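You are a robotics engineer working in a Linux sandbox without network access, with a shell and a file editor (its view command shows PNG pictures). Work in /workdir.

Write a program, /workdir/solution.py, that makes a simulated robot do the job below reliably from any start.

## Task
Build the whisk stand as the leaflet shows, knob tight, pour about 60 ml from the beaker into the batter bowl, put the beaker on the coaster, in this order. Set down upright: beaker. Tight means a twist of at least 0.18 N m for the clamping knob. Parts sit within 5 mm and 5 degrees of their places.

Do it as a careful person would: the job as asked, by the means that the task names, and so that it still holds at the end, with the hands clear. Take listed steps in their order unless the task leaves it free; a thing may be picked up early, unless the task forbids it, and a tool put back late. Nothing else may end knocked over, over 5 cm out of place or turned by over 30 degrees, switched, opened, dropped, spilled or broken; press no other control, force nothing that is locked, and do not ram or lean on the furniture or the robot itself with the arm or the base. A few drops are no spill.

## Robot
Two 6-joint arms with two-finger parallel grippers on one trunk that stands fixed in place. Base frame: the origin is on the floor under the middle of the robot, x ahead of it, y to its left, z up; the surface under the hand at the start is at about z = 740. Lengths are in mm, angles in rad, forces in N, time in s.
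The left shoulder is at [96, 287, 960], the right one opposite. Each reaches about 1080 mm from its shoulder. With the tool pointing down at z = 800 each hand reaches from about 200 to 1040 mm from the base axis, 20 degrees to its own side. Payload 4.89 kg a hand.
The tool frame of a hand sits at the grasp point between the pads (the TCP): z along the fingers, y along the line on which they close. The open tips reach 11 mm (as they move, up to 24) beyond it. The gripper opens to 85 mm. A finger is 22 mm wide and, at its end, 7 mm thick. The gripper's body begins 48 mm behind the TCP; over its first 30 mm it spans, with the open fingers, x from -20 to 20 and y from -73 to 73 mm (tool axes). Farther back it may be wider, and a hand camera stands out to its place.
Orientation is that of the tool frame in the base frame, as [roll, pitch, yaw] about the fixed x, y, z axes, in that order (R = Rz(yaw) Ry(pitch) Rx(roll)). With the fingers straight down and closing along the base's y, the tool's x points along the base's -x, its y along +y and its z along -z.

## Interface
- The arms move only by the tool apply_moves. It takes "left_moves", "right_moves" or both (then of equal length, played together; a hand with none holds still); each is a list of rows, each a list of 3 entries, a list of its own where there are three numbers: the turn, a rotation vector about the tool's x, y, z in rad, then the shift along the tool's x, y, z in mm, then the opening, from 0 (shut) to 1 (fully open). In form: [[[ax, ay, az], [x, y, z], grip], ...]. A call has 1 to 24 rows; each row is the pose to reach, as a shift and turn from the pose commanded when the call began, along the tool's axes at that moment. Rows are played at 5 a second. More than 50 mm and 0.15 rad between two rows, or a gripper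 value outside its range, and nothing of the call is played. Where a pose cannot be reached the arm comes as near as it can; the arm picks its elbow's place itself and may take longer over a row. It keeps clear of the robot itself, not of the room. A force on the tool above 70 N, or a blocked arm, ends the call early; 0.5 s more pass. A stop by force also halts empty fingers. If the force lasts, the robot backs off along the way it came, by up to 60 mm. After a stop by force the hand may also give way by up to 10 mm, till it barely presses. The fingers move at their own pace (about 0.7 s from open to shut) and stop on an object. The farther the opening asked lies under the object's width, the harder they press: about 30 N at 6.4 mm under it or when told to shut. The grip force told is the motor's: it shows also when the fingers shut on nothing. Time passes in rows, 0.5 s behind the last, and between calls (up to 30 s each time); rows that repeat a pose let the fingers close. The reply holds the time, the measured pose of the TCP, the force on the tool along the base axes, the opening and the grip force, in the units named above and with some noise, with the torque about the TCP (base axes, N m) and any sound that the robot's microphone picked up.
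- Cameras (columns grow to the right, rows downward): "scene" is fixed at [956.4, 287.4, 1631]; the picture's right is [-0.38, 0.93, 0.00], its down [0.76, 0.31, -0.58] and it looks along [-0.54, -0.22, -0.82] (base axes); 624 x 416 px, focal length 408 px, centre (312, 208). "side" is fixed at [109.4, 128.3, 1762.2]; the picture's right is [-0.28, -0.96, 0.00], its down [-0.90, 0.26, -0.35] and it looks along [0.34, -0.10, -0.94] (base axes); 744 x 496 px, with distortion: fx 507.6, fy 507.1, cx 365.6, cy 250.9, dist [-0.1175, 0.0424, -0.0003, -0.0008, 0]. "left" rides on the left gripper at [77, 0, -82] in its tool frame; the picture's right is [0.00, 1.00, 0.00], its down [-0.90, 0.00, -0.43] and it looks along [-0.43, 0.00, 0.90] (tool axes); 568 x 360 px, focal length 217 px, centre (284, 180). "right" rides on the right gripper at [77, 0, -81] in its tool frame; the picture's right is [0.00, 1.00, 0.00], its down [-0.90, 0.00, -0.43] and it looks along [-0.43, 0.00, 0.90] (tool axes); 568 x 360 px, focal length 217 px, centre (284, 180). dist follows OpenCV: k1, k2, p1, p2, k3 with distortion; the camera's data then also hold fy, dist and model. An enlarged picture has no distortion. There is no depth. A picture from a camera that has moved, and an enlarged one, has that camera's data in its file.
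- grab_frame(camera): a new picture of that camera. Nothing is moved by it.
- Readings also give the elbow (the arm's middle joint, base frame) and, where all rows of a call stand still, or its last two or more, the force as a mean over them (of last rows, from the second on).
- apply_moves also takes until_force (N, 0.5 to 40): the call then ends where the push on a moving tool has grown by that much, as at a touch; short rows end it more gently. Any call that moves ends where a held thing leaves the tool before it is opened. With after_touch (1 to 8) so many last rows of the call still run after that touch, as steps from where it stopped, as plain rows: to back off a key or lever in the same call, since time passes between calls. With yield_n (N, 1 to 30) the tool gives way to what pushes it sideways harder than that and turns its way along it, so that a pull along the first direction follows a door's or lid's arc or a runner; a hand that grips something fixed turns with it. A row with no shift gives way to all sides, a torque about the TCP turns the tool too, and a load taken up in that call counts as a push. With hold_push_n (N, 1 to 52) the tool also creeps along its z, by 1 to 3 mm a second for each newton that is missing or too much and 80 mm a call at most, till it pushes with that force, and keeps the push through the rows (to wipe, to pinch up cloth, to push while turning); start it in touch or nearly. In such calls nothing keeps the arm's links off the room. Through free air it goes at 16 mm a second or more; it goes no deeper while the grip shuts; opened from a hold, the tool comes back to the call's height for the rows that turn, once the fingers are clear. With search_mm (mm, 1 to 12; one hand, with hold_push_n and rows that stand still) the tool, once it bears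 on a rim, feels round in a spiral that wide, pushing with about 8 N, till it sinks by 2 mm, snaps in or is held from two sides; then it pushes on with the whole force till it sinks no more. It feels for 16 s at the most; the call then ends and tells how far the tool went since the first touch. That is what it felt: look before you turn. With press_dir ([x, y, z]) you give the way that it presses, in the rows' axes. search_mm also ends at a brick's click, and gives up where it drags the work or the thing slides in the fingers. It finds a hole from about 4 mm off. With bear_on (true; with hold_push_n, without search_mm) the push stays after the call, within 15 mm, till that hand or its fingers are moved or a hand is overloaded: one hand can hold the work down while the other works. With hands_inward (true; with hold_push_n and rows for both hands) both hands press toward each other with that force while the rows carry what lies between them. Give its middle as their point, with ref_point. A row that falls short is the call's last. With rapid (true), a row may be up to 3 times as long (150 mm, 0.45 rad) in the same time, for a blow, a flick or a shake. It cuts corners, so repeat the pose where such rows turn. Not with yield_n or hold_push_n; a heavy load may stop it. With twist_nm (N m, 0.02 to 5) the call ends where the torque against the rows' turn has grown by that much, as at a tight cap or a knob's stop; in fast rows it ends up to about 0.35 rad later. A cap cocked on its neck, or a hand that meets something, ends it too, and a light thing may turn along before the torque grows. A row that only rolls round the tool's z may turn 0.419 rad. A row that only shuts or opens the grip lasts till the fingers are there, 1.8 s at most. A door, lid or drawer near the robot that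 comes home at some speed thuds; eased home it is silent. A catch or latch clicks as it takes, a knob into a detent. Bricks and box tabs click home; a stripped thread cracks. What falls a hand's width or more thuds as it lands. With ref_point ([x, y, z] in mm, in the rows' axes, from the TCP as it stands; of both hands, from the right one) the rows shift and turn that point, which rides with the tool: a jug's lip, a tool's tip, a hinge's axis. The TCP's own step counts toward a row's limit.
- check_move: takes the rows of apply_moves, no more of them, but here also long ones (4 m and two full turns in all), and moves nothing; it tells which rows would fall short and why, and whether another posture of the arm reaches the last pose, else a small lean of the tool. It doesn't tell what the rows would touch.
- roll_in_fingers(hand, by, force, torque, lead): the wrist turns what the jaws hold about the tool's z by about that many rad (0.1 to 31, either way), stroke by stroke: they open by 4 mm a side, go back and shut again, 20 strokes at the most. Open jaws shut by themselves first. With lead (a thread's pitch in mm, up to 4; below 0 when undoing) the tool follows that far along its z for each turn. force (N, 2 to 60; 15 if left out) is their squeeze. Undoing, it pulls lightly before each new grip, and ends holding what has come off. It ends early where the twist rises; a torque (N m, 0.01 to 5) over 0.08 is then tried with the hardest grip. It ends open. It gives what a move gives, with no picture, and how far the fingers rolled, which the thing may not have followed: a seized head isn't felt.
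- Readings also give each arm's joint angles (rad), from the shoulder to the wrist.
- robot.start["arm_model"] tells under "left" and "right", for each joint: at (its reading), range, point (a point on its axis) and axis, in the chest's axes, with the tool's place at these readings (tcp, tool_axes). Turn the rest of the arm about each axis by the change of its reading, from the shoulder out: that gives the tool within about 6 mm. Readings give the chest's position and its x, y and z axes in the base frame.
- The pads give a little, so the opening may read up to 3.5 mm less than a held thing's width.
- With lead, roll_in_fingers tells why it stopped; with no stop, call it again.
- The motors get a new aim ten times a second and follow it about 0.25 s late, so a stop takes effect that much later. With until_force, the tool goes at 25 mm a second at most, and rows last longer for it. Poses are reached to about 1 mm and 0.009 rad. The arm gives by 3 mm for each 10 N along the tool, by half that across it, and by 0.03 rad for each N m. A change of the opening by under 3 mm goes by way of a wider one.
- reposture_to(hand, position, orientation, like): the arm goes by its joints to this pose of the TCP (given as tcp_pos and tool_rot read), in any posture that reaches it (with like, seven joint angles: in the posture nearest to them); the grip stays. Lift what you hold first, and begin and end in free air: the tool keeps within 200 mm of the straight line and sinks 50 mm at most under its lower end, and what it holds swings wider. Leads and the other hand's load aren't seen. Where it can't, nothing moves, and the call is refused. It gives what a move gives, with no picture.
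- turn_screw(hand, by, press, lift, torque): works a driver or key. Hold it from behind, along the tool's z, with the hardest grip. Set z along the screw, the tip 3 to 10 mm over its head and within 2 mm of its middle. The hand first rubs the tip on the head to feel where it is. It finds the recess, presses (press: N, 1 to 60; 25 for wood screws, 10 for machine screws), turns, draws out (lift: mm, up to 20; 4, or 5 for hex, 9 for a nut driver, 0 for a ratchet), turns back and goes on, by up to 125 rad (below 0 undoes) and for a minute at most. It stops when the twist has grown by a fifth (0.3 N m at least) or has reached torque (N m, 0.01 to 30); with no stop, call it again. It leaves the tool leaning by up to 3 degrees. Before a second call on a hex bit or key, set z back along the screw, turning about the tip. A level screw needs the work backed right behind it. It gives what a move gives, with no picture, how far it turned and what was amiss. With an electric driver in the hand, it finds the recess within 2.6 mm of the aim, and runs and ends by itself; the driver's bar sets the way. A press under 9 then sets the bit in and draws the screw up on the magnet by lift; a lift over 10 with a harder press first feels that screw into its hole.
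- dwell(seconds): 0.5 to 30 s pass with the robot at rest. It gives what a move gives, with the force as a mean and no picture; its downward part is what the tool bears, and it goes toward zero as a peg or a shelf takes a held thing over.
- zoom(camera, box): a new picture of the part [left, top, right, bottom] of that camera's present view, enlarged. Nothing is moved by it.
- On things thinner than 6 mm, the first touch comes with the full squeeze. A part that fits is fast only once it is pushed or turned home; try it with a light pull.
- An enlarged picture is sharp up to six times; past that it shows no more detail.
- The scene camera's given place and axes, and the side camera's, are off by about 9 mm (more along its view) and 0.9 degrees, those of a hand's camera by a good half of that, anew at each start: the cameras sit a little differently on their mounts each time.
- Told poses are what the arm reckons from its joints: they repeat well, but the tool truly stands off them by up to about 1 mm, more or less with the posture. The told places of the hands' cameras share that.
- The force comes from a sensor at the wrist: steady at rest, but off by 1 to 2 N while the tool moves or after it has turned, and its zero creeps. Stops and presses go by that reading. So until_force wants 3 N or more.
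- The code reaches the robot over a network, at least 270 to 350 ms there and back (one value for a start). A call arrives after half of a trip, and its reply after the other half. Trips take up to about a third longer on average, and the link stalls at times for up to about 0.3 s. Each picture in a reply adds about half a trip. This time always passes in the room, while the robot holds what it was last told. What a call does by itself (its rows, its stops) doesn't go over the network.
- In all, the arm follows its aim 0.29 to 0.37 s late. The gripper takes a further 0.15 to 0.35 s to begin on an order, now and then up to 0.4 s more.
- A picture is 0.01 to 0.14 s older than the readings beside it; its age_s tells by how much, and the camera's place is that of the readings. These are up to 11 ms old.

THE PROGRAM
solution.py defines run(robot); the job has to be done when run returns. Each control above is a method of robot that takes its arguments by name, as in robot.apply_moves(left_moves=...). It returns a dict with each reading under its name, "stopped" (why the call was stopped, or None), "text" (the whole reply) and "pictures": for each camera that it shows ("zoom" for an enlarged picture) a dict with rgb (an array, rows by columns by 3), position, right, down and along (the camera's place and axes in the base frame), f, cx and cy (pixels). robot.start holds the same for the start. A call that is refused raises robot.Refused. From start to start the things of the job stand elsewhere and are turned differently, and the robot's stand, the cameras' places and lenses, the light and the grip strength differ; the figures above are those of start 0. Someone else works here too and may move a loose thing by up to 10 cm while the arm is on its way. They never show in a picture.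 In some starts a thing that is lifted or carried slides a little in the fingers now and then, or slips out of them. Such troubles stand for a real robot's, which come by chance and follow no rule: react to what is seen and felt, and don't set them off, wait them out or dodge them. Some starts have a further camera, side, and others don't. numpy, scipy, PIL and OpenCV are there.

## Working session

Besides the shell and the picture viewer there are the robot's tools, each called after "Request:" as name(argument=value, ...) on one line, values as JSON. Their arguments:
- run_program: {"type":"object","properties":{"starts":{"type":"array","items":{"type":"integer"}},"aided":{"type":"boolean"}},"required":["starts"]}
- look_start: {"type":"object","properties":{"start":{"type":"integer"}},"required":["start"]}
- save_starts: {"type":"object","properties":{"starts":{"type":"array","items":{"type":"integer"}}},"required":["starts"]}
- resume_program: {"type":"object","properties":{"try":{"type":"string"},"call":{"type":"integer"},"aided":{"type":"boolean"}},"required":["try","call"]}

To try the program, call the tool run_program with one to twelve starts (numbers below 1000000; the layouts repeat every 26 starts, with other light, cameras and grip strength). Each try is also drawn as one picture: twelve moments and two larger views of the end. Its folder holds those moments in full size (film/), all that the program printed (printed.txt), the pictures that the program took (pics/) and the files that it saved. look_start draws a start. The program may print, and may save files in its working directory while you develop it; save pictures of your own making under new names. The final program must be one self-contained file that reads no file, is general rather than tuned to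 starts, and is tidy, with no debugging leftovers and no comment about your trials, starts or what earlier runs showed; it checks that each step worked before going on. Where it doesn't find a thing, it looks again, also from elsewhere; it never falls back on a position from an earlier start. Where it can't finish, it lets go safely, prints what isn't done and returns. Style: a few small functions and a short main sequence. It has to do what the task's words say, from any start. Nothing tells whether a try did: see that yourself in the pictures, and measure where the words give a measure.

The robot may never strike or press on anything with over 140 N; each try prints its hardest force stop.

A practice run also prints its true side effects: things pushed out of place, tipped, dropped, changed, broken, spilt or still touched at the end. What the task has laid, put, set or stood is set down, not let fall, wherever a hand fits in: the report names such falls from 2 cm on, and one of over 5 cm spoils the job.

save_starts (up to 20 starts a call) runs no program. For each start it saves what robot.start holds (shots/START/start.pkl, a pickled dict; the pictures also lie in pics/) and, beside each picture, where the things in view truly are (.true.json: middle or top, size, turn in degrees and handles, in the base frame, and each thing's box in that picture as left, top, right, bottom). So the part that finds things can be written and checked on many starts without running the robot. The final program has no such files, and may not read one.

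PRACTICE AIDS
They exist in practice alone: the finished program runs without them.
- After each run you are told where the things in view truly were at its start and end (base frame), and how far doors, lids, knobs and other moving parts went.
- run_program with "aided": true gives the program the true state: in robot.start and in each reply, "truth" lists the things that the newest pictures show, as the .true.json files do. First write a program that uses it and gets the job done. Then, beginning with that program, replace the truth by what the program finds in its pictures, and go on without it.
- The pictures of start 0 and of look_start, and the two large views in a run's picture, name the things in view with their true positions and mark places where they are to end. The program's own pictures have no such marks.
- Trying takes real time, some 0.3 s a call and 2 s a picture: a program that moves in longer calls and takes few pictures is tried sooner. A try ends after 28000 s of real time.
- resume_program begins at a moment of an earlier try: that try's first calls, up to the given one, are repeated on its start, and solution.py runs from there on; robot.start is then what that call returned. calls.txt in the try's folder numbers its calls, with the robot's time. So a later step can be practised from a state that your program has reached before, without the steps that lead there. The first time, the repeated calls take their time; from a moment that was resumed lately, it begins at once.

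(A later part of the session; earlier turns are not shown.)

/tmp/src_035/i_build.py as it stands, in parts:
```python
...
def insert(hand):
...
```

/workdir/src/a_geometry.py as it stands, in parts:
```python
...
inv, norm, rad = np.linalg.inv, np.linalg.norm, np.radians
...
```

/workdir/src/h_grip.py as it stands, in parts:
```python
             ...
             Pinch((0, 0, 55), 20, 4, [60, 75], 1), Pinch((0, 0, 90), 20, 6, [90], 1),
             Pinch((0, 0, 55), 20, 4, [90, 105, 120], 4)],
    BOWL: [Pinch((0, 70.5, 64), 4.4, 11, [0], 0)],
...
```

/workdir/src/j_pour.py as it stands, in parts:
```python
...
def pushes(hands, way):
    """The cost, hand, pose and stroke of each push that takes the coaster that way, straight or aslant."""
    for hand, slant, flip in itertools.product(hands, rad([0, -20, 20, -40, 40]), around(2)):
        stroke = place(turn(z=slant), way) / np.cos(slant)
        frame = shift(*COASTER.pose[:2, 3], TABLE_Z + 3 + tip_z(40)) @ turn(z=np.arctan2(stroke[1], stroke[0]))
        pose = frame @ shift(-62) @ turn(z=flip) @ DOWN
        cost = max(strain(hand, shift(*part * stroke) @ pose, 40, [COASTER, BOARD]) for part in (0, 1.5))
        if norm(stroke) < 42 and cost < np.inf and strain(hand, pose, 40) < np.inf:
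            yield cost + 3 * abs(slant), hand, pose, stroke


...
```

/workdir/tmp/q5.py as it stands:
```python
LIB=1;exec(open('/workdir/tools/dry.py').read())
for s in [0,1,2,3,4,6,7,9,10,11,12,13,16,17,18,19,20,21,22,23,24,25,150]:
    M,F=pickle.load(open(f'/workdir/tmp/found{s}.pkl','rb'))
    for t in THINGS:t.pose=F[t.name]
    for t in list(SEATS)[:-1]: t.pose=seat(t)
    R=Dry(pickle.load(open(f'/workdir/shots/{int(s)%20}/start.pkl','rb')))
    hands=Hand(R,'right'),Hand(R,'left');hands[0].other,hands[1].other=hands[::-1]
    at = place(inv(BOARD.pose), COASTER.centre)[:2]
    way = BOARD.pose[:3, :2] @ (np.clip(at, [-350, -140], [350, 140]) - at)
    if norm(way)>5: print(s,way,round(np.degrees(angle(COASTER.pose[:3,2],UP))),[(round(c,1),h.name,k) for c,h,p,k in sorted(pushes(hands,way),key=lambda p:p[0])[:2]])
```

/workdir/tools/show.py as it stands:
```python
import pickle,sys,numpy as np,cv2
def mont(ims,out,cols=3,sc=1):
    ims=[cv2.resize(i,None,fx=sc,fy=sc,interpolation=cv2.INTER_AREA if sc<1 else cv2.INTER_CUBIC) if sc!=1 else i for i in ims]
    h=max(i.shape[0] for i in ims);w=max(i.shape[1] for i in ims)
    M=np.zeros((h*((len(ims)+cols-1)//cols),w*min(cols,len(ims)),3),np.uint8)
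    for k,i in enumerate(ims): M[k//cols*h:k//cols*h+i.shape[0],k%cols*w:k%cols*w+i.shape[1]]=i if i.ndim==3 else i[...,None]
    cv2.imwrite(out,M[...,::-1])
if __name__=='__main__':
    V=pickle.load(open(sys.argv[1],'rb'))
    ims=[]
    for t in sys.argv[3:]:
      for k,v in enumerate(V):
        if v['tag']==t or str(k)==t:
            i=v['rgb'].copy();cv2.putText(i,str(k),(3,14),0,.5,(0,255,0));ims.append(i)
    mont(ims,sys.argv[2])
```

```bash
cd /workdir && sed -i 's/yield cost + 3 \* abs(slant)/yield cost + 10 * abs(slant)/' src/j_pour.py && python3 tmp/q5.py; X=1 python3 tmp/mc2.py 53 54 | tail -14| cut -c1-200; tools/mk.sh final; awk 'length>120' solution.py
```

```text
1 [8.27 0.   0.  ] 2 [(np.float64(2.0), 'right', array([8.27, 0.  , 0.  ])), (np.float64(2.1), 'right', array([8.27, 0.  , 0.  ]))]
3 [19.25  0.14  0.  ] 2 [(np.float64(4.8), 'left', array([19.25,  0.14,  0.  ])), (np.float64(4.9), 'left', array([19.25,  0.14,  0.  ]))]
10 [28.43 -0.34  0.  ] 10 [(np.float64(4.3), 'left', array([28.43, -0.34,  0.  ])), (np.float64(4.4), 'left', array([28.43, -0.34,  0.  ]))]
11 [ 9.72 -0.01  0.  ] 2 [(np.float64(12.2), 'left', array([9.73, 8.15, 0.  ])), (np.float64(12.2), 'left', array([9.73, 8.15, 0.  ]))]
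17 [24.35  0.47 -0.  ] 12 [(np.float64(1.7), 'right', array([24.35,  0.47, -0.  ])), (np.float64(1.7), 'right', array([24.35,  0.47, -0.  ]))]
21 [22.49 -0.02 -0.  ] 10 [(np.float64(1.6), 'right', array([22.49, -0.02, -0.  ])), (np.float64(1.6), 'left', array([22.49, -0.02, -0.  ]))]
25 [ 6.11 -0.    0.  ] 2 [(np.float64(2.0), 'right', array([ 6.11, -0.  ,  0.  ])), (np.float64(2.0), 'right', array([ 6.11, -0.  ,  0.  ]))]
53 9 FAIL cpu 1
    ['colu', 'moto', 'batt', 'beak'] NO column 
    EXPLAIN column [789.15 -33.41 751.23  54.27  83.04  83.34]
        -0.1 leaflet[  0. -55. -60.] left [0.0, 18.0, 45.0, 47.0, -47.0, 81.0] -0.84 inf
        -0.1 leaflet[  0.  55. -60.] left [0.0, 18.0, 45.0, 47.0, 47.0, -81.0] -0.84 inf
        -11.2 leaflet[  0. -55. -60.] left [0.0, 21.0, 55.0, 69.0, -69.0, 69.0] -1.0 inf
        -11.2 leaflet[  0.  55. -60.] right [0.0, 21.0, 55.0, 69.0, 69.0, -69.0] -1.0 inf
        -11.2 leaflet[  0.  55. -60.] left [0.0, 21.0, 55.0, 69.0, 69.0, -69.0] -1.0 inf
        -11.8 leaflet[  0. -63. -78.] left [0.0, 20.0, 50.0, 58.0, -58.0, 76.0] -0.95 inf
        -11.8 leaflet[  0.  63. -78.] right [0.0, 20.0, 50.0, 58.0, 58.0, -76.0] -0.95 inf
        -11.8 leaflet[  0.  63. -78.] left [0.0, 20.0, 50.0, 58.0, 58.0, -76.0] -0.95 inf
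    Trouble: the column cannot be taken.
    Trouble: lost.
    Not done: fit the column, fit the bowl, fit the holder arm, fit the knob, fit the whisk, fit the motor, fit the battery, check the bowl, lay the coaster flat, pour, put the beaker on the coaster
```

```bash
cd /workdir && sed -i 's/Pinch((0, 0, 55), 20, 4, \[90, 105, 120\], 4)/Pinch((0, 0, 45), 20, 4, [90, 105, 120], 4)/' src/h_grip.py && python3 tmp/mc.py 53 54 | cut -c1-300; tools/mk.sh final; cp -r src /tmp/src_040
```

```text
53 9 ok cpu 23
```

Request:
run_program(starts=[176,151,133,140,139,131,142,146])

```text
start 176: the program ran to its end; ended at 928 s after 286 calls; force stops 0; side effects: none; picture: runs/040_start176/film.png
truly, at the start (base frame, mm): whisk stand foot middle [476.0, -92.0, 774.0], turned -91.0 degrees; steel column middle [233.0, -307.0, 815.0], turned 132.0 degrees; batter bowl middle [473.0, 135.0, 786.0], turned 99.0 degrees; holder arm middle [317.0, -142.0, 758.0], turned -87.0 degrees; geared whisk middle [495.0, -370.0, 772.0], turned 164.0 degrees; clamping knob middle [322.0, -329.0, 797.0], turned -91.0 degrees; blender motor middle [382.0, -452.0, 804.0], turned 3.0 degrees; battery pack middle [603.0, -437.0, 767.0], turned 112.0 degrees; beaker middle [236.0, 201.0, 783.0], turned 145.0 degrees; coaster middle [319.0, 89.0, 752.0], turned -7.0 degrees; whisk stand leaflet middle [726.0, 100.0, 873.0], turned -89.0 degrees; whisk holder middle [508.0, -275.0, 813.0], turned -91.0 degrees; tea towel middle [585.0, 397.0, 761.0], its own corners [[703.0, 416.0, 741.0], [576.0, 470.0, 741.0], [518.0, 329.0, 741.0], [544.0, 287.0, 740.0]], 22% lying open
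truly, at the end (base frame, mm): whisk stand foot middle [475.0, -92.0, 774.0], turned -91.0 degrees; steel column middle [473.0, -178.0, 839.0], turned 179.0 degrees; batter bowl middle [475.0, -55.0, 802.0], turned 157.0 degrees; holder arm middle [475.0, -118.0, 892.0], turned -92.0 degrees; geared whisk middle [476.0, -70.0, 857.0], turned -103.0 degrees; clamping knob middle [473.0, -177.0, 916.0], turned -68.0 degrees; blender motor middle [476.0, -68.0, 980.0], turned 66.0 degrees; battery pack middle [476.0, -67.0, 1045.0], turned 92.0 degrees; beaker middle [319.0, 88.0, 799.0], turned 109.0 degrees; coaster middle [318.0, 89.0, 752.0], turned -7.0 degrees
Trouble: the holder arm is not where it was.
About 58 ml are poured.
Done.

start 151: the program ran to its end; ended at 903 s after 284 calls; force stops 0; side effects: none; picture: runs/040_start151/film.png
truly, at the start (base frame, mm): whisk stand foot middle [811.0, 18.0, 774.0], turned -90.0 degrees; steel column middle [683.0, -293.0, 823.0], turned 19.0 degrees; batter bowl middle [831.0, 275.0, 786.0], turned -90.0 degrees; holder arm middle [655.0, 19.0, 758.0], turned -105.0 degrees; geared whisk middle [836.0, -328.0, 766.0], turned 180.0 degrees; clamping knob middle [659.0, -151.0, 797.0], turned 156.0 degrees; blender motor middle [639.0, -454.0, 765.0], turned -6.0 degrees; battery pack middle [869.0, -335.0, 770.0], turned 99.0 degrees; beaker middle [640.0, 387.0, 791.0], turned -70.0 degrees; coaster middle [609.0, 207.0, 752.0], turned -38.0 degrees; column rest middle [661.0, -190.0, 766.0], turned -90.0 degrees; whisk holder middle [846.0, -165.0, 813.0], turned -90.0 degrees
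truly, at the end (base frame, mm): whisk stand foot middle [811.0, 18.0, 774.0], turned -90.0 degrees; steel column middle [811.0, -69.0, 839.0], turned 0.0 degrees; batter bowl middle [811.0, 54.0, 802.0], turned -104.0 degrees; holder arm middle [812.0, -8.0, 892.0], turned -91.0 degrees; geared whisk middle [812.0, 40.0, 857.0], turned -42.0 degrees; clamping knob middle [811.0, -67.0, 916.0], turned -178.0 degrees; blender motor middle [812.0, 42.0, 980.0], turned -177.0 degrees; battery pack middle [812.0, 43.0, 1045.0], turned 34.0 degrees; beaker middle [634.0, 209.0, 799.0], turned -101.0 degrees; coaster middle [632.0, 208.0, 753.0], turned -36.0 degrees
Trouble: the column slipped out.
About 56 ml are poured.
Done.

start 133: the program ran to its end; ended at 821 s after 254 calls; force stops 0; side effects: none; picture: runs/040_start133/film.png
truly, at the start (base frame, mm): whisk stand foot middle [541.0, -33.0, 774.0], turned -102.0 degrees; steel column middle [612.0, -325.0, 823.0], turned 89.0 degrees; batter bowl middle [528.0, 196.0, 786.0], turned -90.0 degrees; holder arm middle [365.0, -51.0, 758.0], turned -90.0 degrees; geared whisk middle [572.0, -376.0, 819.0], turned -77.0 degrees; clamping knob middle [362.0, -304.0, 796.0], turned -90.0 degrees; blender motor middle [626.0, -400.0, 804.0], turned 81.0 degrees; battery pack middle [393.0, -420.0, 769.0], turned 103.0 degrees; beaker middle [354.0, 304.0, 791.0], turned 117.0 degrees; coaster middle [309.0, 184.0, 752.0], turned -13.0 degrees; whisk stand leaflet middle [766.0, 119.0, 873.0], turned -90.0 degrees; whisk holder middle [547.0, -244.0, 813.0], turned -90.0 degrees; tea towel middle [636.0, 447.0, 762.0], its own corners [[753.0, 466.0, 741.0], [626.0, 520.0, 741.0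], [568.0, 379.0, 741.0], [595.0, 336.0, 741.0]], 22% lying open
truly, at the end (base frame, mm): whisk stand foot middle [541.0, -33.0, 774.0], turned -102.0 degrees; steel column middle [523.0, -117.0, 839.0], turned -102.0 degrees; batter bowl middle [548.0, 5.0, 802.0], turned 169.0 degrees; holder arm middle [536.0, -58.0, 892.0], turned -102.0 degrees; geared whisk middle [545.0, -11.0, 857.0], turned -128.0 degrees; clamping knob middle [524.0, -116.0, 916.0], turned -13.0 degrees; blender motor middle [546.0, -9.0, 979.0], turned -170.0 degrees; battery pack middle [546.0, -8.0, 1045.0], turned 2.0 degrees; beaker middle [328.0, 185.0, 799.0], turned 87.0 degrees; coaster middle [329.0, 185.0, 752.0], turned -13.0 degrees
About 58 ml are poured.
Done.

start 140: the program ran to its end; ended at 792 s after 247 calls; force stops 0; side effects: none; picture: runs/040_start140/film.png
truly, at the start (base frame, mm): whisk stand foot middle [494.0, 26.0, 774.0], turned 88.0 degrees; steel column middle [450.0, -134.0, 823.0], turned 162.0 degrees; batter bowl middle [539.0, 251.0, 786.0], turned -91.0 degrees; holder arm middle [370.0, 8.0, 758.0], turned -91.0 degrees; geared whisk middle [841.0, -427.0, 763.0], turned -142.0 degrees; clamping knob middle [376.0, -234.0, 796.0], turned -83.0 degrees; blender motor middle [497.0, -329.0, 804.0], turned 134.0 degrees; battery pack middle [284.0, -136.0, 761.0], turned 45.0 degrees; beaker middle [287.0, 61.0, 783.0], turned 95.0 degrees; coaster middle [308.0, 160.0, 751.0], turned 148.0 degrees; whisk holder middle [547.0, -189.0, 813.0], turned -91.0 degrees; whisk stand leaflet middle [775.0, 190.0, 873.0], turned -87.0 degrees; column rest middle [362.0, -212.0, 766.0], turned -91.0 degrees
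truly, at the end (base frame, mm): whisk stand foot middle [494.0, 26.0, 774.0], turned 88.0 degrees; steel column middle [498.0, 112.0, 839.0], turned -92.0 degrees; batter bowl middle [494.0, -12.0, 802.0], turned -153.0 degrees; holder arm middle [495.0, 52.0, 892.0], turned 87.0 degrees; geared whisk middle [493.0, 3.0, 857.0], turned -92.0 degrees; clamping knob middle [498.0, 111.0, 916.0], turned -117.0 degrees; blender motor middle [493.0, 1.0, 979.0], turned 170.0 degrees; battery pack middle [493.0, 0.0, 1045.0], turned -137.0 degrees; beaker middle [337.0, 159.0, 799.0], turned 65.0 degrees; coaster middle [337.0, 160.0, 752.0], turned 146.0 degrees
About 59 ml are poured.
Done.

start 139: the program ran to its end; ended at 940 s after 297 calls; force stops 0; side effects: none; picture: runs/040_start139/film.png
truly, at the start (base frame, mm): whisk stand foot middle [565.0, 57.0, 774.0], turned -88.0 degrees; steel column middle [799.0, -53.0, 753.0], turned -92.0 degrees; batter bowl middle [578.0, 315.0, 786.0], turned -88.0 degrees; holder arm middle [416.0, 67.0, 758.0], turned -92.0 degrees; geared whisk middle [479.0, -52.0, 771.0], turned -155.0 degrees; clamping knob middle [422.0, -188.0, 797.0], turned -88.0 degrees; blender motor middle [433.0, -395.0, 765.0], turned 21.0 degrees; battery pack middle [804.0, -96.0, 761.0], turned -177.0 degrees; beaker middle [442.0, 327.0, 791.0], turned 86.0 degrees; coaster middle [420.0, 230.0, 752.0], turned -88.0 degrees; whisk holder middle [605.0, -125.0, 813.0], turned -88.0 degrees; column rest middle [421.0, -155.0, 766.0], turned -88.0 degrees; whisk stand leaflet middle [820.0, 250.0, 873.0], turned -87.0 degrees; tea towel middle [685.0, 547.0, 761.0], its own corners [[803.0, 566.0, 741.0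], [676.0, 620.0, 741.0], [618.0, 479.0, 741.0], [644.0, 437.0, 740.0]], 22% lying open; yellow backdrop board middle [525.0, 58.0, 744.0], turned -88.0 degrees
truly, at the end (base frame, mm): whisk stand foot middle [565.0, 57.0, 774.0], turned -88.0 degrees; steel column middle [567.0, -30.0, 839.0], turned -88.0 degrees; batter bowl middle [564.0, 93.0, 802.0], turned -85.0 degrees; holder arm middle [566.0, 31.0, 892.0], turned -89.0 degrees; geared whisk middle [565.0, 77.0, 857.0], turned 41.0 degrees; clamping knob middle [567.0, -29.0, 916.0], turned 118.0 degrees; blender motor middle [565.0, 80.0, 980.0], turned 71.0 degrees; battery pack middle [565.0, 81.0, 1045.0], turned 154.0 degrees; beaker middle [420.0, 230.0, 799.0], turned 85.0 degrees; coaster middle [421.0, 230.0, 752.0], turned -88.0 degrees
About 58 ml are poured.
Done.

start 131: the program ran to its end; ended at 826 s after 262 calls; force stops 0; side effects: none; picture: runs/040_start131/film.png
truly, at the start (base frame, mm): whisk stand foot middle [533.0, -29.0, 774.0], turned -86.0 degrees; steel column middle [391.0, -118.0, 823.0], turned -115.0 degrees; batter bowl middle [548.0, 210.0, 786.0], turned -128.0 degrees; holder arm middle [305.0, -81.0, 757.0], turned 106.0 degrees; geared whisk middle [613.0, -222.0, 768.0], turned 24.0 degrees; clamping knob middle [375.0, -242.0, 797.0], turned -122.0 degrees; blender motor middle [563.0, -379.0, 804.0], turned -55.0 degrees; battery pack middle [385.0, -372.0, 770.0], turned 28.0 degrees; beaker middle [318.0, 271.0, 791.0], turned -137.0 degrees; coaster middle [323.0, 134.0, 752.0], turned 46.0 degrees; whisk holder middle [546.0, -215.0, 813.0], turned -90.0 degrees; whisk stand leaflet middle [785.0, 151.0, 873.0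], turned -93.0 degrees; column rest middle [361.0, -240.0, 766.0], turned -90.0 degrees; tea towel middle [635.0, 447.0, 761.0], its own corners [[753.0, 466.0, 741.0], [626.0, 520.0, 741.0], [568.0, 380.0, 741.0], [595.0, 336.0, 740.0]], 22% lying open; yellow backdrop board middle [471.0, -30.0, 744.0], turned -90.0 degrees
truly, at the end (base frame, mm): whisk stand foot middle [533.0, -28.0, 774.0], turned -86.0 degrees; steel column middle [539.0, -115.0, 839.0], turned -86.0 degrees; batter bowl middle [531.0, 7.0, 802.0], turned -57.0 degrees; holder arm middle [535.0, -54.0, 892.0], turned -87.0 degrees; geared whisk middle [533.0, -7.0, 858.0], turned 162.0 degrees; clamping knob middle [539.0, -113.0, 916.0], turned -173.0 degrees; blender motor middle [532.0, -5.0, 980.0], turned -136.0 degrees; battery pack middle [532.0, -4.0, 1045.0], turned 3.0 degrees; beaker middle [320.0, 134.0, 799.0], turned -166.0 degrees; coaster middle [323.0, 134.0, 753.0], turned 46.0 degrees
About 57 ml are poured.
Done.

start 142: the program ran to its end; ended at 1154 s after 354 calls; force stops 0; side effects: none; picture: runs/040_start142/film.png
truly, at the start (base frame, mm): whisk stand foot middle [611.0, 18.0, 774.0], turned -90.0 degrees; steel column middle [380.0, -51.0, 815.0], turned 21.0 degrees; batter bowl middle [612.0, 227.0, 786.0], turned 5.0 degrees; holder arm middle [476.0, -20.0, 758.0], turned 95.0 degrees; geared whisk middle [1023.0, -171.0, 763.0], turned 84.0 degrees; clamping knob middle [461.0, -223.0, 797.0], turned -90.0 degrees; blender motor middle [659.0, -393.0, 796.0], turned 54.0 degrees; battery pack middle [566.0, -245.0, 770.0], turned 7.0 degrees; beaker middle [528.0, 354.0, 791.0], turned 20.0 degrees; coaster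 middle [471.0, 195.0, 753.0], turned -90.0 degrees; whisk holder middle [646.0, -165.0, 813.0], turned -90.0 degrees; column rest middle [461.0, -190.0, 766.0], turned -90.0 degrees; whisk stand leaflet middle [873.0, 153.0, 873.0], turned -93.0 degrees; yellow backdrop board middle [571.0, 20.0, 744.0], turned -90.0 degrees
truly, at the end (base frame, mm): whisk stand foot middle [610.0, 19.0, 774.0], turned -90.0 degrees; steel column middle [611.0, -68.0, 839.0], turned 0.0 degrees; batter bowl middle [609.0, 56.0, 802.0], turned -139.0 degrees; holder arm middle [611.0, -7.0, 892.0], turned -90.0 degrees; geared whisk middle [610.0, 41.0, 858.0], turned -158.0 degrees; clamping knob middle [611.0, -67.0, 916.0], turned -60.0 degrees; blender motor middle [610.0, 43.0, 980.0], turned -7.0 degrees; battery pack middle [610.0, 44.0, 1045.0], turned 37.0 degrees; beaker middle [470.0, 197.0, 799.0], turned -160.0 degrees; coaster middle [470.0, 195.0, 753.0], turned -90.0 degrees
Trouble: the holder arm slipped out.
Trouble: the holder arm slipped out.
Trouble: the whisk slipped out.
About 58 ml are poured.
Done.

start 146: the program ran to its end; ended at 993 s after 312 calls; force stops 0; side effects: none; picture: runs/040_start146/film.png
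truly, at the start (base frame, mm): whisk stand foot middle [561.0, 117.0, 774.0], turned -90.0 degrees; steel column middle [520.0, -281.0, 815.0], turned 76.0 degrees; batter bowl middle [581.0, 375.0, 786.0], turned -90.0 degrees; holder arm middle [408.0, 149.0, 758.0], turned 90.0 degrees; geared whisk middle [513.0, -233.0, 823.0], turned 47.0 degrees; clamping knob middle [411.0, -123.0, 797.0], turned -90.0 degrees; blender motor middle [753.0, -29.0, 765.0], turned -79.0 degrees; battery pack middle [506.0, -91.0, 770.0], turned -9.0 degrees; beaker middle [412.0, 457.0, 791.0], turned 46.0 degrees; coaster middle [389.0, 320.0, 752.0], turned 100.0 degrees; whisk holder middle [596.0, -65.0, 813.0], turned -90.0 degrees; column rest middle [411.0, -90.0, 766.0], turned -90.0 degrees; yellow backdrop board middle [521.0, 120.0, 744.0], turned -90.0 degrees; tea towel middle [685.0, 597.0, 761.0], its own corners [[803.0, 616.0, 741.0], [676.0, 670.0, 741.0], [618.0, 530.0, 741.0], [645.0, 486.0, 740.0]], 22% lying open
truly, at the end (base frame, mm): whisk stand foot middle [561.0, 118.0, 774.0], turned -90.0 degrees; steel column middle [561.0, 31.0, 839.0], turned 180.0 degrees; batter bowl middle [563.0, 156.0, 802.0], turned -127.0 degrees; holder arm middle [561.0, 92.0, 892.0], turned -91.0 degrees; geared whisk middle [562.0, 139.0, 857.0], turned -143.0 degrees; clamping knob middle [561.0, 32.0, 916.0], turned 117.0 degrees; blender motor middle [562.0, 141.0, 980.0], turned -44.0 degrees; battery pack middle [562.0, 143.0, 1045.0], turned -135.0 degrees; beaker middle [389.0, 320.0, 799.0], turned 13.0 degrees; coaster middle [389.0, 320.0, 753.0], turned 99.0 degrees
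Trouble: the column slid in the fingers.
About 56 ml are poured.
Done.
```

View /workdir/runs/040_start142/film.png

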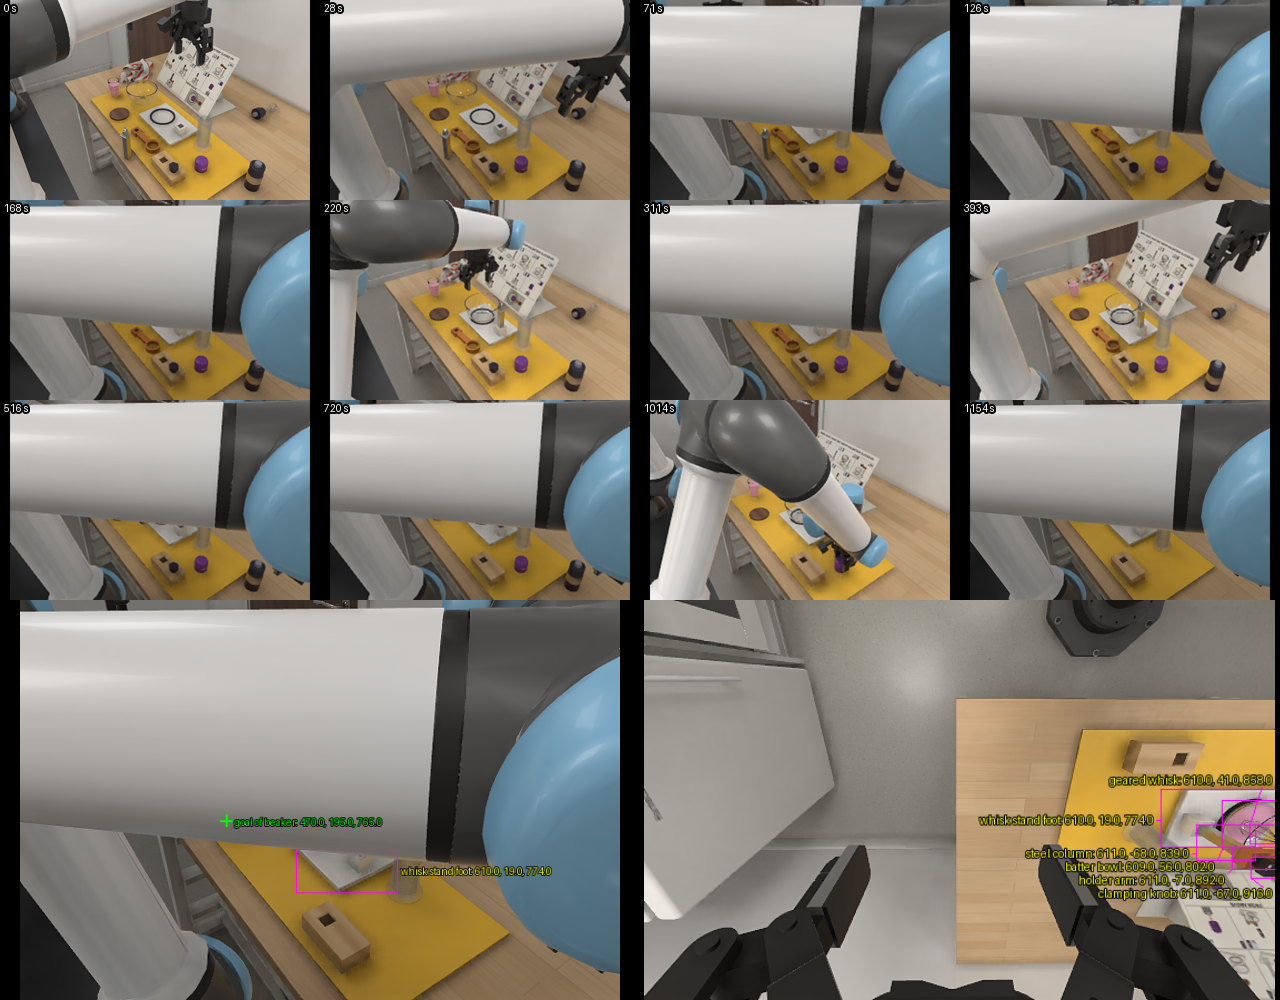

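```bash
cd /workdir; cat tools/z.py; ls runs/040_start176/film; ls runs/040_start176/pics | tail -24; python3 - <<'E'
import numpy as np
D={176:((475,-92),-91,(475,-55)),151:((811,18),-90,(811,54)),133:((541,-33),-102,(548,5)),140:((494,26),88,(494,-12)),139:((565,57),-88,(564,93)),131:((533,-28),-86,(531,7)),142:((610,19),-90,(609,56)),146:((561,118),-90,(563,156))}
for s,(f,a,b) in D.items():
    a=np.radians(a);print(s,np.round(np.linalg.norm(np.array(f)-38.4*np.array([np.cos(a),np.sin(a)])-b),1))
E
```

```text
import sys,glob,cv2,os
sys.path.insert(0,'/workdir/tools')
from show import mont
I=[]
F=sorted(glob.glob(f'/workdir/runs/{sys.argv[1]}/pics/*zoom*.png'))
for f in F[int(sys.argv[2]):int(sys.argv[3])]:
    i=cv2.resize(cv2.imread(f)[...,::-1],None,fx=.55,fy=.55,interpolation=cv2.INTER_AREA);cv2.putText(i,os.path.basename(f)[:3],(3,14),0,.5,(255,0,0));I.append(i)
mont(I,'/workdir/tmp/a.png',6)
00_0s.png
01_29s.png
02_60s.png
03_114s.png
04_169s.png
05_213s.png
06_270s.png
07_342s.png
08_430s.png
09_635s.png
10_787s.png
11_928s.png
292_zoom.json
292_zoom.png
296_zoom.json
296_zoom.png
298_zoom.json
298_zoom.png
300_zoom.json
300_zoom.png
304_zoom.json
304_zoom.png
307_zoom.json
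307_zoom.png
312_zoom.json
312_zoom.png
315_zoom.json
315_zoom.png
316_zoom.json
316_zoom.png
318_zoom.json
318_zoom.png
324_zoom.json
324_zoom.png
326_zoom.json
326_zoom.png
176 1.5
151 2.4
133 1.1
140 1.4
139 2.4
131 3.4
142 1.7
146 2.0
```

```bash
cd /workdir && cat > tools/ends.py <<'E'
import sys,glob,cv2,os
sys.path.insert(0,'/workdir/tools')
from show import mont
I=[]
for d in sorted(glob.glob(f'/workdir/runs/{sys.argv[1]}_start*')):
    F=sorted(glob.glob(d+'/pics/*zoom*.png'))
    for k in (-7,-6,-1):
        i=cv2.resize(cv2.imread(F[k])[...,::-1],(312,198),interpolation=cv2.INTER_AREA);cv2.putText(i,d.split('start')[1]+' '+os.path.basename(F[k])[:3],(3,14),0,.5,(255,0,0));I.append(i)
mont(I,'/workdir/tmp/a.png',6)
E
python3 tools/ends.py 040
```

```text
(no output)
```

View /workdir/tmp/a.png

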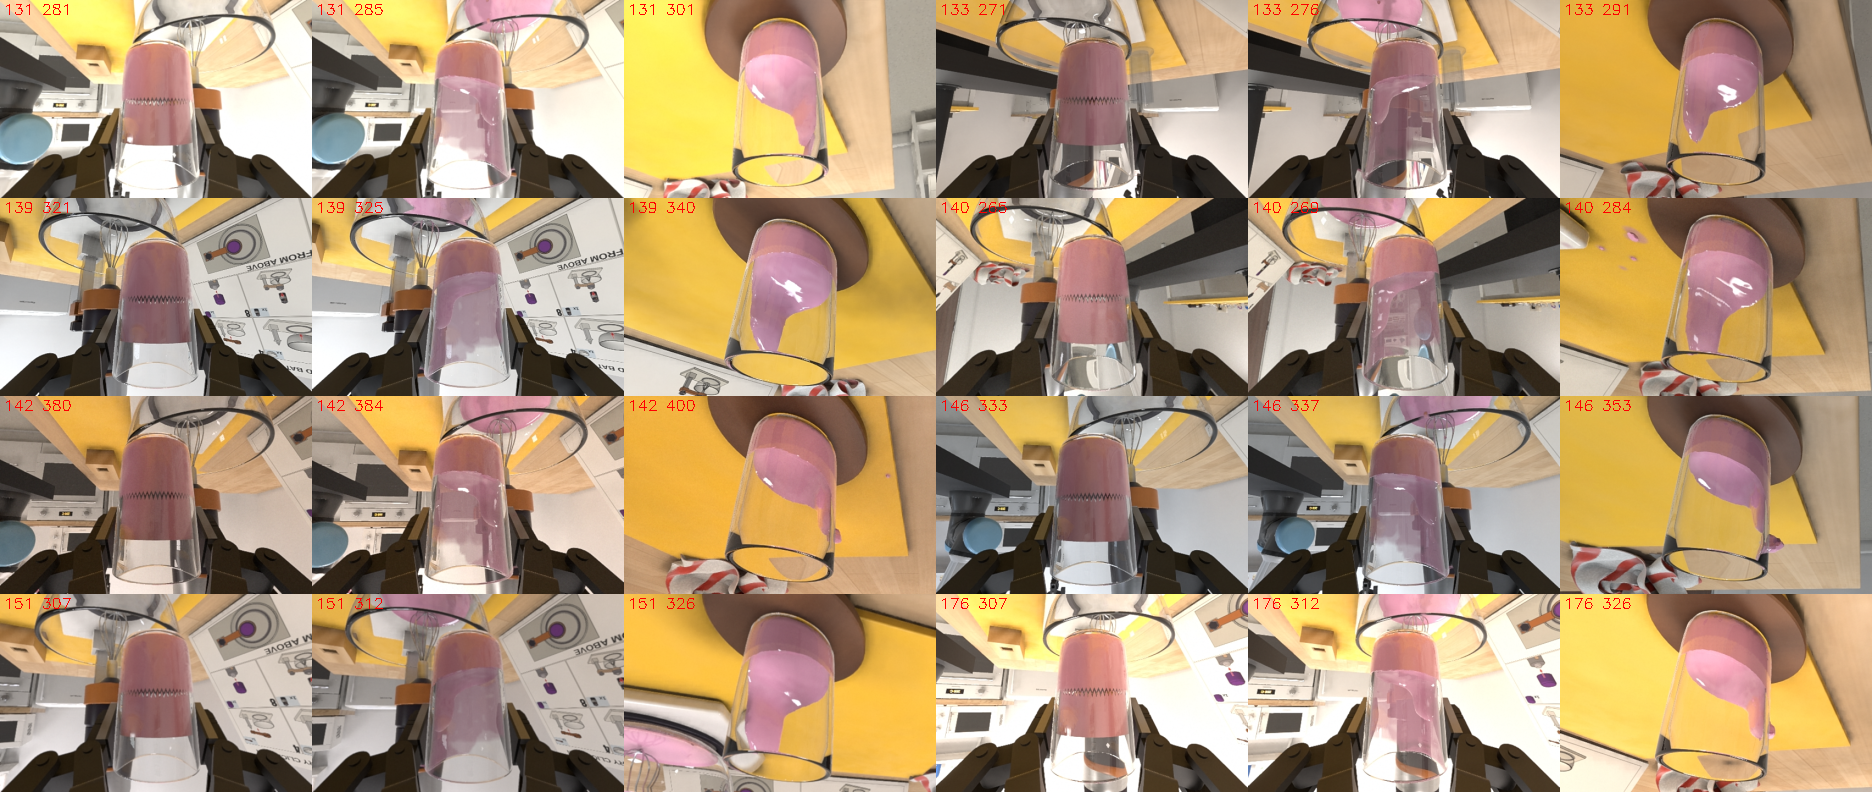

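Request:
run_program(starts=[208,236,264,292,319,349,377,404])

```text
start 208: the program ran to its end; ended at 822 s after 247 calls; force stops 0; side effects: none; picture: runs/041_start208/film.png
truly, at the start (base frame, mm): whisk stand foot middle [558.0, 61.0, 774.0], turned -89.0 degrees; steel column middle [406.0, -58.0, 823.0], turned 108.0 degrees; batter bowl middle [590.0, 293.0, 787.0], turned -114.0 degrees; holder arm middle [418.0, 92.0, 758.0], turned -92.0 degrees; geared whisk middle [734.0, -56.0, 763.0], turned 178.0 degrees; clamping knob middle [412.0, -182.0, 797.0], turned -89.0 degrees; blender motor middle [418.0, -277.0, 804.0], turned -54.0 degrees; battery pack middle [534.0, -321.0, 767.0], turned -155.0 degrees; beaker middle [386.0, 346.0, 791.0], turned 73.0 degrees; coaster middle [415.0, 237.0, 753.0], turned -89.0 degrees; whisk holder middle [595.0, -121.0, 813.0], turned -89.0 degrees; column rest middle [411.0, -149.0, 766.0], turned -89.0 degrees; tea towel middle [685.0, 547.0, 761.0], its own corners [[803.0, 566.0, 741.0], [676.0, 620.0, 741.0], [618.0, 479.0, 741.0], [644.0, 436.0, 741.0]], 22% lying open
truly, at the end (base frame, mm): whisk stand foot middle [558.0, 62.0, 774.0], turned -89.0 degrees; steel column middle [559.0, -25.0, 839.0], turned -89.0 degrees; batter bowl middle [557.0, 101.0, 802.0], turned -145.0 degrees; holder arm middle [559.0, 36.0, 892.0], turned -89.0 degrees; geared whisk middle [558.0, 84.0, 858.0], turned -31.0 degrees; clamping knob middle [559.0, -24.0, 916.0], turned 57.0 degrees; blender motor middle [558.0, 86.0, 980.0], turned -24.0 degrees; battery pack middle [558.0, 87.0, 1045.0], turned 31.0 degrees; beaker middle [414.0, 237.0, 799.0], turned 43.0 degrees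; coaster middle [415.0, 237.0, 753.0], turned -89.0 degrees
About 58 ml are poured.
Done.

start 236: the program ran to its end; ended at 838 s after 264 calls; force stops 0; side effects: none; picture: runs/041_start236/film.png
truly, at the start (base frame, mm): whisk stand foot middle [463.0, 57.0, 774.0], turned -89.0 degrees; steel column middle [405.0, -302.0, 823.0], turned 23.0 degrees; batter bowl middle [476.0, 314.0, 786.0], turned -89.0 degrees; holder arm middle [293.0, 8.0, 758.0], turned -84.0 degrees; geared whisk middle [303.0, -171.0, 815.0], turned 25.0 degrees; clamping knob middle [318.0, -187.0, 797.0], turned -89.0 degrees; blender motor middle [430.0, -230.0, 804.0], turned -137.0 degrees; battery pack middle [584.0, -114.0, 770.0], turned 17.0 degrees; beaker middle [350.0, 307.0, 791.0], turned 81.0 degrees; coaster middle [298.0, 209.0, 752.0], turned -90.0 degrees; whisk holder middle [502.0, -125.0, 813.0], turned -89.0 degrees; whisk stand leaflet middle [726.0, 183.0, 873.0], turned -94.0 degrees; tea towel middle [585.0, 547.0, 761.0], its own corners [[703.0, 566.0, 741.0], [576.0, 620.0, 741.0], [518.0, 479.0, 741.0], [545.0, 437.0, 740.0]], 22% lying open; column rest middle [318.0, -155.0, 766.0], turned -89.0 degrees; yellow backdrop board middle [423.0, 58.0, 744.0], turned -89.0 degrees
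truly, at the end (base frame, mm): whisk stand foot middle [463.0, 56.0, 774.0], turned -89.0 degrees; steel column middle [465.0, -30.0, 839.0], turned 1.0 degrees; batter bowl middle [461.0, 95.0, 802.0], turned -116.0 degrees; holder arm middle [464.0, 31.0, 892.0], turned -89.0 degrees; geared whisk middle [462.0, 78.0, 857.0], turned -47.0 degrees; clamping knob middle [465.0, -29.0, 916.0], turned -167.0 degrees; blender motor middle [462.0, 80.0, 980.0], turned 135.0 degrees; battery pack middle [462.0, 81.0, 1045.0], turned -76.0 degrees; beaker middle [298.0, 208.0, 799.0], turned 81.0 degrees; coaster middle [298.0, 209.0, 752.0], turned -90.0 degrees; tea towel middle [585.0, 547.0, 761.0], its own corners [[703.0, 566.0, 741.0], [576.0, 620.0, 741.0], [518.0, 479.0, 741.0], [544.0, 436.0, 740.0]], 22% lying open
About 56 ml are poured.
Done.

start 264: the program ran to its end; ended at 954 s after 294 calls; force stops 0; side effects: none; picture: runs/041_start264/film.png
truly, at the start (base frame, mm): whisk stand foot middle [623.0, 115.0, 774.0], turned 171.0 degrees; steel column middle [530.0, -129.0, 823.0], turned 73.0 degrees; batter bowl middle [626.0, 368.0, 786.0], turned -5.0 degrees; holder arm middle [436.0, 125.0, 758.0], turned 94.0 degrees; geared whisk middle [753.0, -76.0, 766.0], turned -104.0 degrees; clamping knob middle [467.0, -138.0, 796.0], turned -90.0 degrees; blender motor middle [369.0, -57.0, 796.0], turned 180.0 degrees; battery pack middle [625.0, -280.0, 766.0], turned 155.0 degrees; beaker middle [448.0, 456.0, 791.0], turned 2.0 degrees; coaster middle [440.0, 353.0, 752.0], turned 166.0 degrees; column rest middle [467.0, -105.0, 766.0], turned -90.0 degrees; whisk holder middle [652.0, -79.0, 813.0], turned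 -90.0 degrees; yellow backdrop board middle [576.0, 105.0, 744.0], turned -90.0 degrees
truly, at the end (base frame, mm): whisk stand foot middle [623.0, 115.0, 774.0], turned 171.0 degrees; steel column middle [538.0, 128.0, 839.0], turned -9.0 degrees; batter bowl middle [661.0, 109.0, 802.0], turned 46.0 degrees; holder arm middle [598.0, 120.0, 892.0], turned 171.0 degrees; geared whisk middle [644.0, 113.0, 857.0], turned -59.0 degrees; clamping knob middle [539.0, 128.0, 916.0], turned 26.0 degrees; blender motor middle [646.0, 112.0, 979.0], turned -11.0 degrees; battery pack middle [647.0, 112.0, 1045.0], turned -97.0 degrees; beaker middle [440.0, 353.0, 799.0], turned -28.0 degrees; coaster middle [439.0, 353.0, 752.0], turned 166.0 degrees
About 58 ml are poured.
Done.

start 292: the program ran to its end; ended at 874 s after 266 calls; force stops 0; side effects: none; picture: runs/041_start292/film.png
truly, at the start (base frame, mm): whisk stand foot middle [510.0, -55.0, 774.0], turned -92.0 degrees; steel column middle [523.0, -518.0, 753.0], turned 77.0 degrees; batter bowl middle [537.0, 202.0, 786.0], turned -92.0 degrees; holder arm middle [353.0, -45.0, 758.0], turned -59.0 degrees; geared whisk middle [492.0, -231.0, 832.0], turned -106.0 degrees; clamping knob middle [365.0, -277.0, 796.0], turned 119.0 degrees; blender motor middle [383.0, -492.0, 765.0], turned -177.0 degrees; battery pack middle [272.0, -331.0, 761.0], turned -111.0 degrees; beaker middle [361.0, 227.0, 791.0], turned 76.0 degrees; coaster middle [337.0, 119.0, 752.0], turned -153.0 degrees; whisk holder middle [540.0, -238.0, 813.0], turned -92.0 degrees
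truly, at the end (base frame, mm): whisk stand foot middle [510.0, -55.0, 774.0], turned -92.0 degrees; steel column middle [508.0, -141.0, 839.0], turned 88.0 degrees; batter bowl middle [509.0, -15.0, 802.0], turned -155.0 degrees; holder arm middle [509.0, -80.0, 892.0], turned -92.0 degrees; geared whisk middle [511.0, -33.0, 857.0], turned 132.0 degrees; clamping knob middle [508.0, -140.0, 916.0], turned 178.0 degrees; blender motor middle [511.0, -31.0, 979.0], turned -60.0 degrees; battery pack middle [511.0, -30.0, 1045.0], turned 7.0 degrees; beaker middle [335.0, 120.0, 799.0], turned 47.0 degrees; coaster middle [337.0, 119.0, 752.0], turned -153.0 degrees
About 58 ml are poured.
Done.

start 319: the program ran to its end; ended at 904 s after 268 calls; force stops 0; side effects: none; picture: runs/041_start319/film.png
truly, at the start (base frame, mm): whisk stand foot middle [567.0, 17.0, 774.0], turned -91.0 degrees; steel column middle [657.0, -261.0, 823.0], turned 176.0 degrees; batter bowl middle [607.0, 262.0, 786.0], turned -76.0 degrees; holder arm middle [424.0, 53.0, 758.0], turned -70.0 degrees; geared whisk middle [519.0, -467.0, 763.0], turned 19.0 degrees; clamping knob middle [415.0, -222.0, 797.0], turned -91.0 degrees; blender motor middle [624.0, -425.0, 764.0], turned -6.0 degrees; battery pack middle [694.0, -178.0, 768.0], turned -180.0 degrees; beaker middle [429.0, 342.0, 791.0], turned -62.0 degrees; coaster middle [428.0, 196.0, 752.0], turned -91.0 degrees; whisk holder middle [600.0, -166.0, 813.0], turned -91.0 degrees; whisk stand leaflet middle [828.0, 176.0, 873.0], turned -91.0 degrees; tea towel middle [685.0, 497.0, 761.0], its own corners [[803.0, 516.0, 741.0], [676.0, 570.0, 741.0], [618.0, 429.0, 741.0], [645.0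, 386.0, 740.0]], 22% lying open; column rest middle [415.0, -189.0, 766.0], turned -91.0 degrees; yellow backdrop board middle [527.0, 20.0, 744.0], turned -91.0 degrees
truly, at the end (base frame, mm): whisk stand foot middle [566.0, 15.0, 774.0], turned -91.0 degrees; steel column middle [565.0, -71.0, 839.0], turned 89.0 degrees; batter bowl middle [566.0, 53.0, 802.0], turned -107.0 degrees; holder arm middle [566.0, -11.0, 892.0], turned -91.0 degrees; geared whisk middle [566.0, 37.0, 857.0], turned 48.0 degrees; clamping knob middle [565.0, -70.0, 916.0], turned -58.0 degrees; blender motor middle [566.0, 39.0, 980.0], turned 124.0 degrees; battery pack middle [566.0, 40.0, 1045.0], turned -165.0 degrees; beaker middle [429.0, 196.0, 799.0], turned -93.0 degrees; coaster middle [428.0, 195.0, 753.0], turned -90.0 degrees
About 56 ml are poured.
Done.

start 349: the program ran to its end; ended at 876 s after 280 calls; force stops 0; side effects: none; picture: runs/041_start349/film.png
truly, at the start (base frame, mm): whisk stand foot middle [461.0, 17.0, 775.0], turned -90.0 degrees; steel column middle [411.0, -161.0, 823.0], turned -70.0 degrees; batter bowl middle [471.0, 237.0, 787.0], turned 101.0 degrees; holder arm middle [274.0, 56.0, 759.0], turned 116.0 degrees; geared whisk middle [651.0, -153.0, 763.0], turned 72.0 degrees; clamping knob middle [299.0, -220.0, 797.0], turned -23.0 degrees; blender motor middle [232.0, -149.0, 796.0], turned 163.0 degrees; battery pack middle [378.0, -318.0, 770.0], turned 57.0 degrees; beaker middle [337.0, 357.0, 792.0], turned 15.0 degrees; coaster middle [271.0, 208.0, 753.0], turned 4.0 degrees; whisk holder middle [496.0, -165.0, 813.0], turned -90.0 degrees; tea towel middle [585.0, 497.0, 761.0],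 its own corners [[703.0, 516.0, 741.0], [576.0, 570.0, 741.0], [518.0, 429.0, 741.0], [545.0, 386.0, 740.0]], 22% lying open; whisk stand leaflet middle [711.0, 189.0, 873.0], turned -91.0 degrees
truly, at the end (base frame, mm): whisk stand foot middle [461.0, 19.0, 774.0], turned -90.0 degrees; steel column middle [461.0, -67.0, 839.0], turned 0.0 degrees; batter bowl middle [462.0, 54.0, 802.0], turned 72.0 degrees; holder arm middle [461.0, -7.0, 892.0], turned -90.0 degrees; geared whisk middle [461.0, 41.0, 857.0], turned 36.0 degrees; clamping knob middle [461.0, -66.0, 916.0], turned -59.0 degrees; blender motor middle [461.0, 43.0, 980.0], turned -54.0 degrees; battery pack middle [461.0, 44.0, 1045.0], turned -61.0 degrees; beaker middle [269.0, 208.0, 799.0], turned -11.0 degrees; coaster middle [270.0, 209.0, 752.0], turned 4.0 degrees; tea towel middle [585.0, 497.0, 761.0], its own corners [[703.0, 516.0, 741.0], [576.0, 570.0, 741.0], [518.0, 429.0, 741.0], [545.0, 386.0, 740.0]], 22% lying open
About 58 ml are poured.
Done.

start 377: the program ran to its end; ended at 950 s after 294 calls; force stops 0; side effects: none; picture: runs/041_start377/film.png
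truly, at the start (base frame, mm): whisk stand foot middle [490.0, 33.0, 774.0], turned 75.0 degrees; steel column middle [485.0, -448.0, 753.0], turned -179.0 degrees; batter bowl middle [482.0, 259.0, 786.0], turned -91.0 degrees; holder arm middle [311.0, 18.0, 758.0], turned -91.0 degrees; geared whisk middle [254.0, -47.0, 776.0], turned 93.0 degrees; clamping knob middle [300.0, -235.0, 796.0], turned -91.0 degrees; blender motor middle [558.0, -344.0, 804.0], turned 124.0 degrees; battery pack middle [374.0, -341.0, 769.0], turned -152.0 degrees; beaker middle [306.0, 330.0, 791.0], turned 87.0 degrees; coaster middle [301.0, 177.0, 752.0], turned 3.0 degrees; tea towel middle [586.0, 497.0, 762.0], its own corners [[703.0, 516.0, 741.0], [576.0, 570.0, 741.0], [518.0, 429.0, 741.0], [545.0, 386.0, 741.0]], 22% lying open; whisk holder middle [487.0, -181.0, 813.0], turned -91.0 degrees; whisk stand leaflet middle [717.0, 191.0, 873.0], turned -91.0 degrees
truly, at the end (base frame, mm): whisk stand foot middle [491.0, 33.0, 774.0], turned 75.0 degrees; steel column middle [513.0, 117.0, 839.0], turned -15.0 degrees; batter bowl middle [481.0, -2.0, 802.0], turned -109.0 degrees; holder arm middle [497.0, 58.0, 892.0], turned 74.0 degrees; geared whisk middle [483.0, 12.0, 857.0], turned 153.0 degrees; clamping knob middle [513.0, 115.0, 916.0], turned -81.0 degrees; blender motor middle [482.0, 10.0, 979.0], turned 22.0 degrees; battery pack middle [482.0, 9.0, 1045.0], turned -48.0 degrees; beaker middle [302.0, 177.0, 799.0], turned 57.0 degrees; coaster middle [301.0, 177.0, 752.0], turned 3.0 degrees; tea towel middle [586.0, 497.0, 762.0], its own corners [[703.0, 516.0, 741.0], [576.0, 570.0, 741.0], [518.0, 429.0, 741.0], [545.0, 386.0, 741.0]], 22%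 lying open
Trouble: the column slid in the fingers.
Trouble: the column slid in the fingers.
About 56 ml are poured.
Done.

start 404: the program ran to its end; ended at 908 s after 279 calls; force stops 0; side effects: none; picture: runs/041_start404/film.png
truly, at the start (base frame, mm): whisk stand foot middle [511.0, 117.0, 775.0], turned -90.0 degrees; steel column middle [408.0, -336.0, 753.0], turned -91.0 degrees; batter bowl middle [531.0, 375.0, 787.0], turned -90.0 degrees; holder arm middle [329.0, 75.0, 758.0], turned -115.0 degrees; geared whisk middle [534.0, -104.0, 771.0], turned -133.0 degrees; clamping knob middle [376.0, -110.0, 797.0], turned -5.0 degrees; blender motor middle [447.0, -176.0, 804.0], turned -59.0 degrees; battery pack middle [647.0, -201.0, 766.0], turned 167.0 degrees; beaker middle [357.0, 448.0, 792.0], turned 150.0 degrees; coaster middle [338.0, 248.0, 753.0], turned 132.0 degrees; whisk holder middle [546.0, -65.0, 813.0], turned -90.0 degrees; tea towel middle [635.0, 597.0, 761.0], its own corners [[753.0, 616.0, 741.0], [626.0, 670.0, 741.0], [568.0, 529.0, 741.0], [595.0, 486.0, 740.0]], 22% lying open; column rest middle [361.0, -90.0, 766.0], turned -90.0 degrees
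truly, at the end (base frame, mm): whisk stand foot middle [511.0, 119.0, 774.0], turned -90.0 degrees; steel column middle [510.0, 33.0, 839.0], turned 0.0 degrees; batter bowl middle [510.0, 155.0, 802.0], turned -149.0 degrees; holder arm middle [510.0, 93.0, 892.0], turned -90.0 degrees; geared whisk middle [510.0, 141.0, 857.0], turned -7.0 degrees; clamping knob middle [510.0, 34.0, 916.0], turned 115.0 degrees; blender motor middle [510.0, 143.0, 980.0], turned -118.0 degrees; battery pack middle [510.0, 144.0, 1045.0], turned -27.0 degrees; beaker middle [338.0, 250.0, 799.0], turned 91.0 degrees; coaster middle [337.0, 249.0, 752.0], turned 132.0 degrees; tea towel middle [635.0, 597.0, 761.0], its own corners [[753.0, 616.0, 741.0], [626.0, 670.0, 741.0], [568.0, 530.0, 741.0], [595.0, 486.0, 740.0]], 22% lying open
Trouble: the column does not go in.
About 58 ml are poured.
Done.
```

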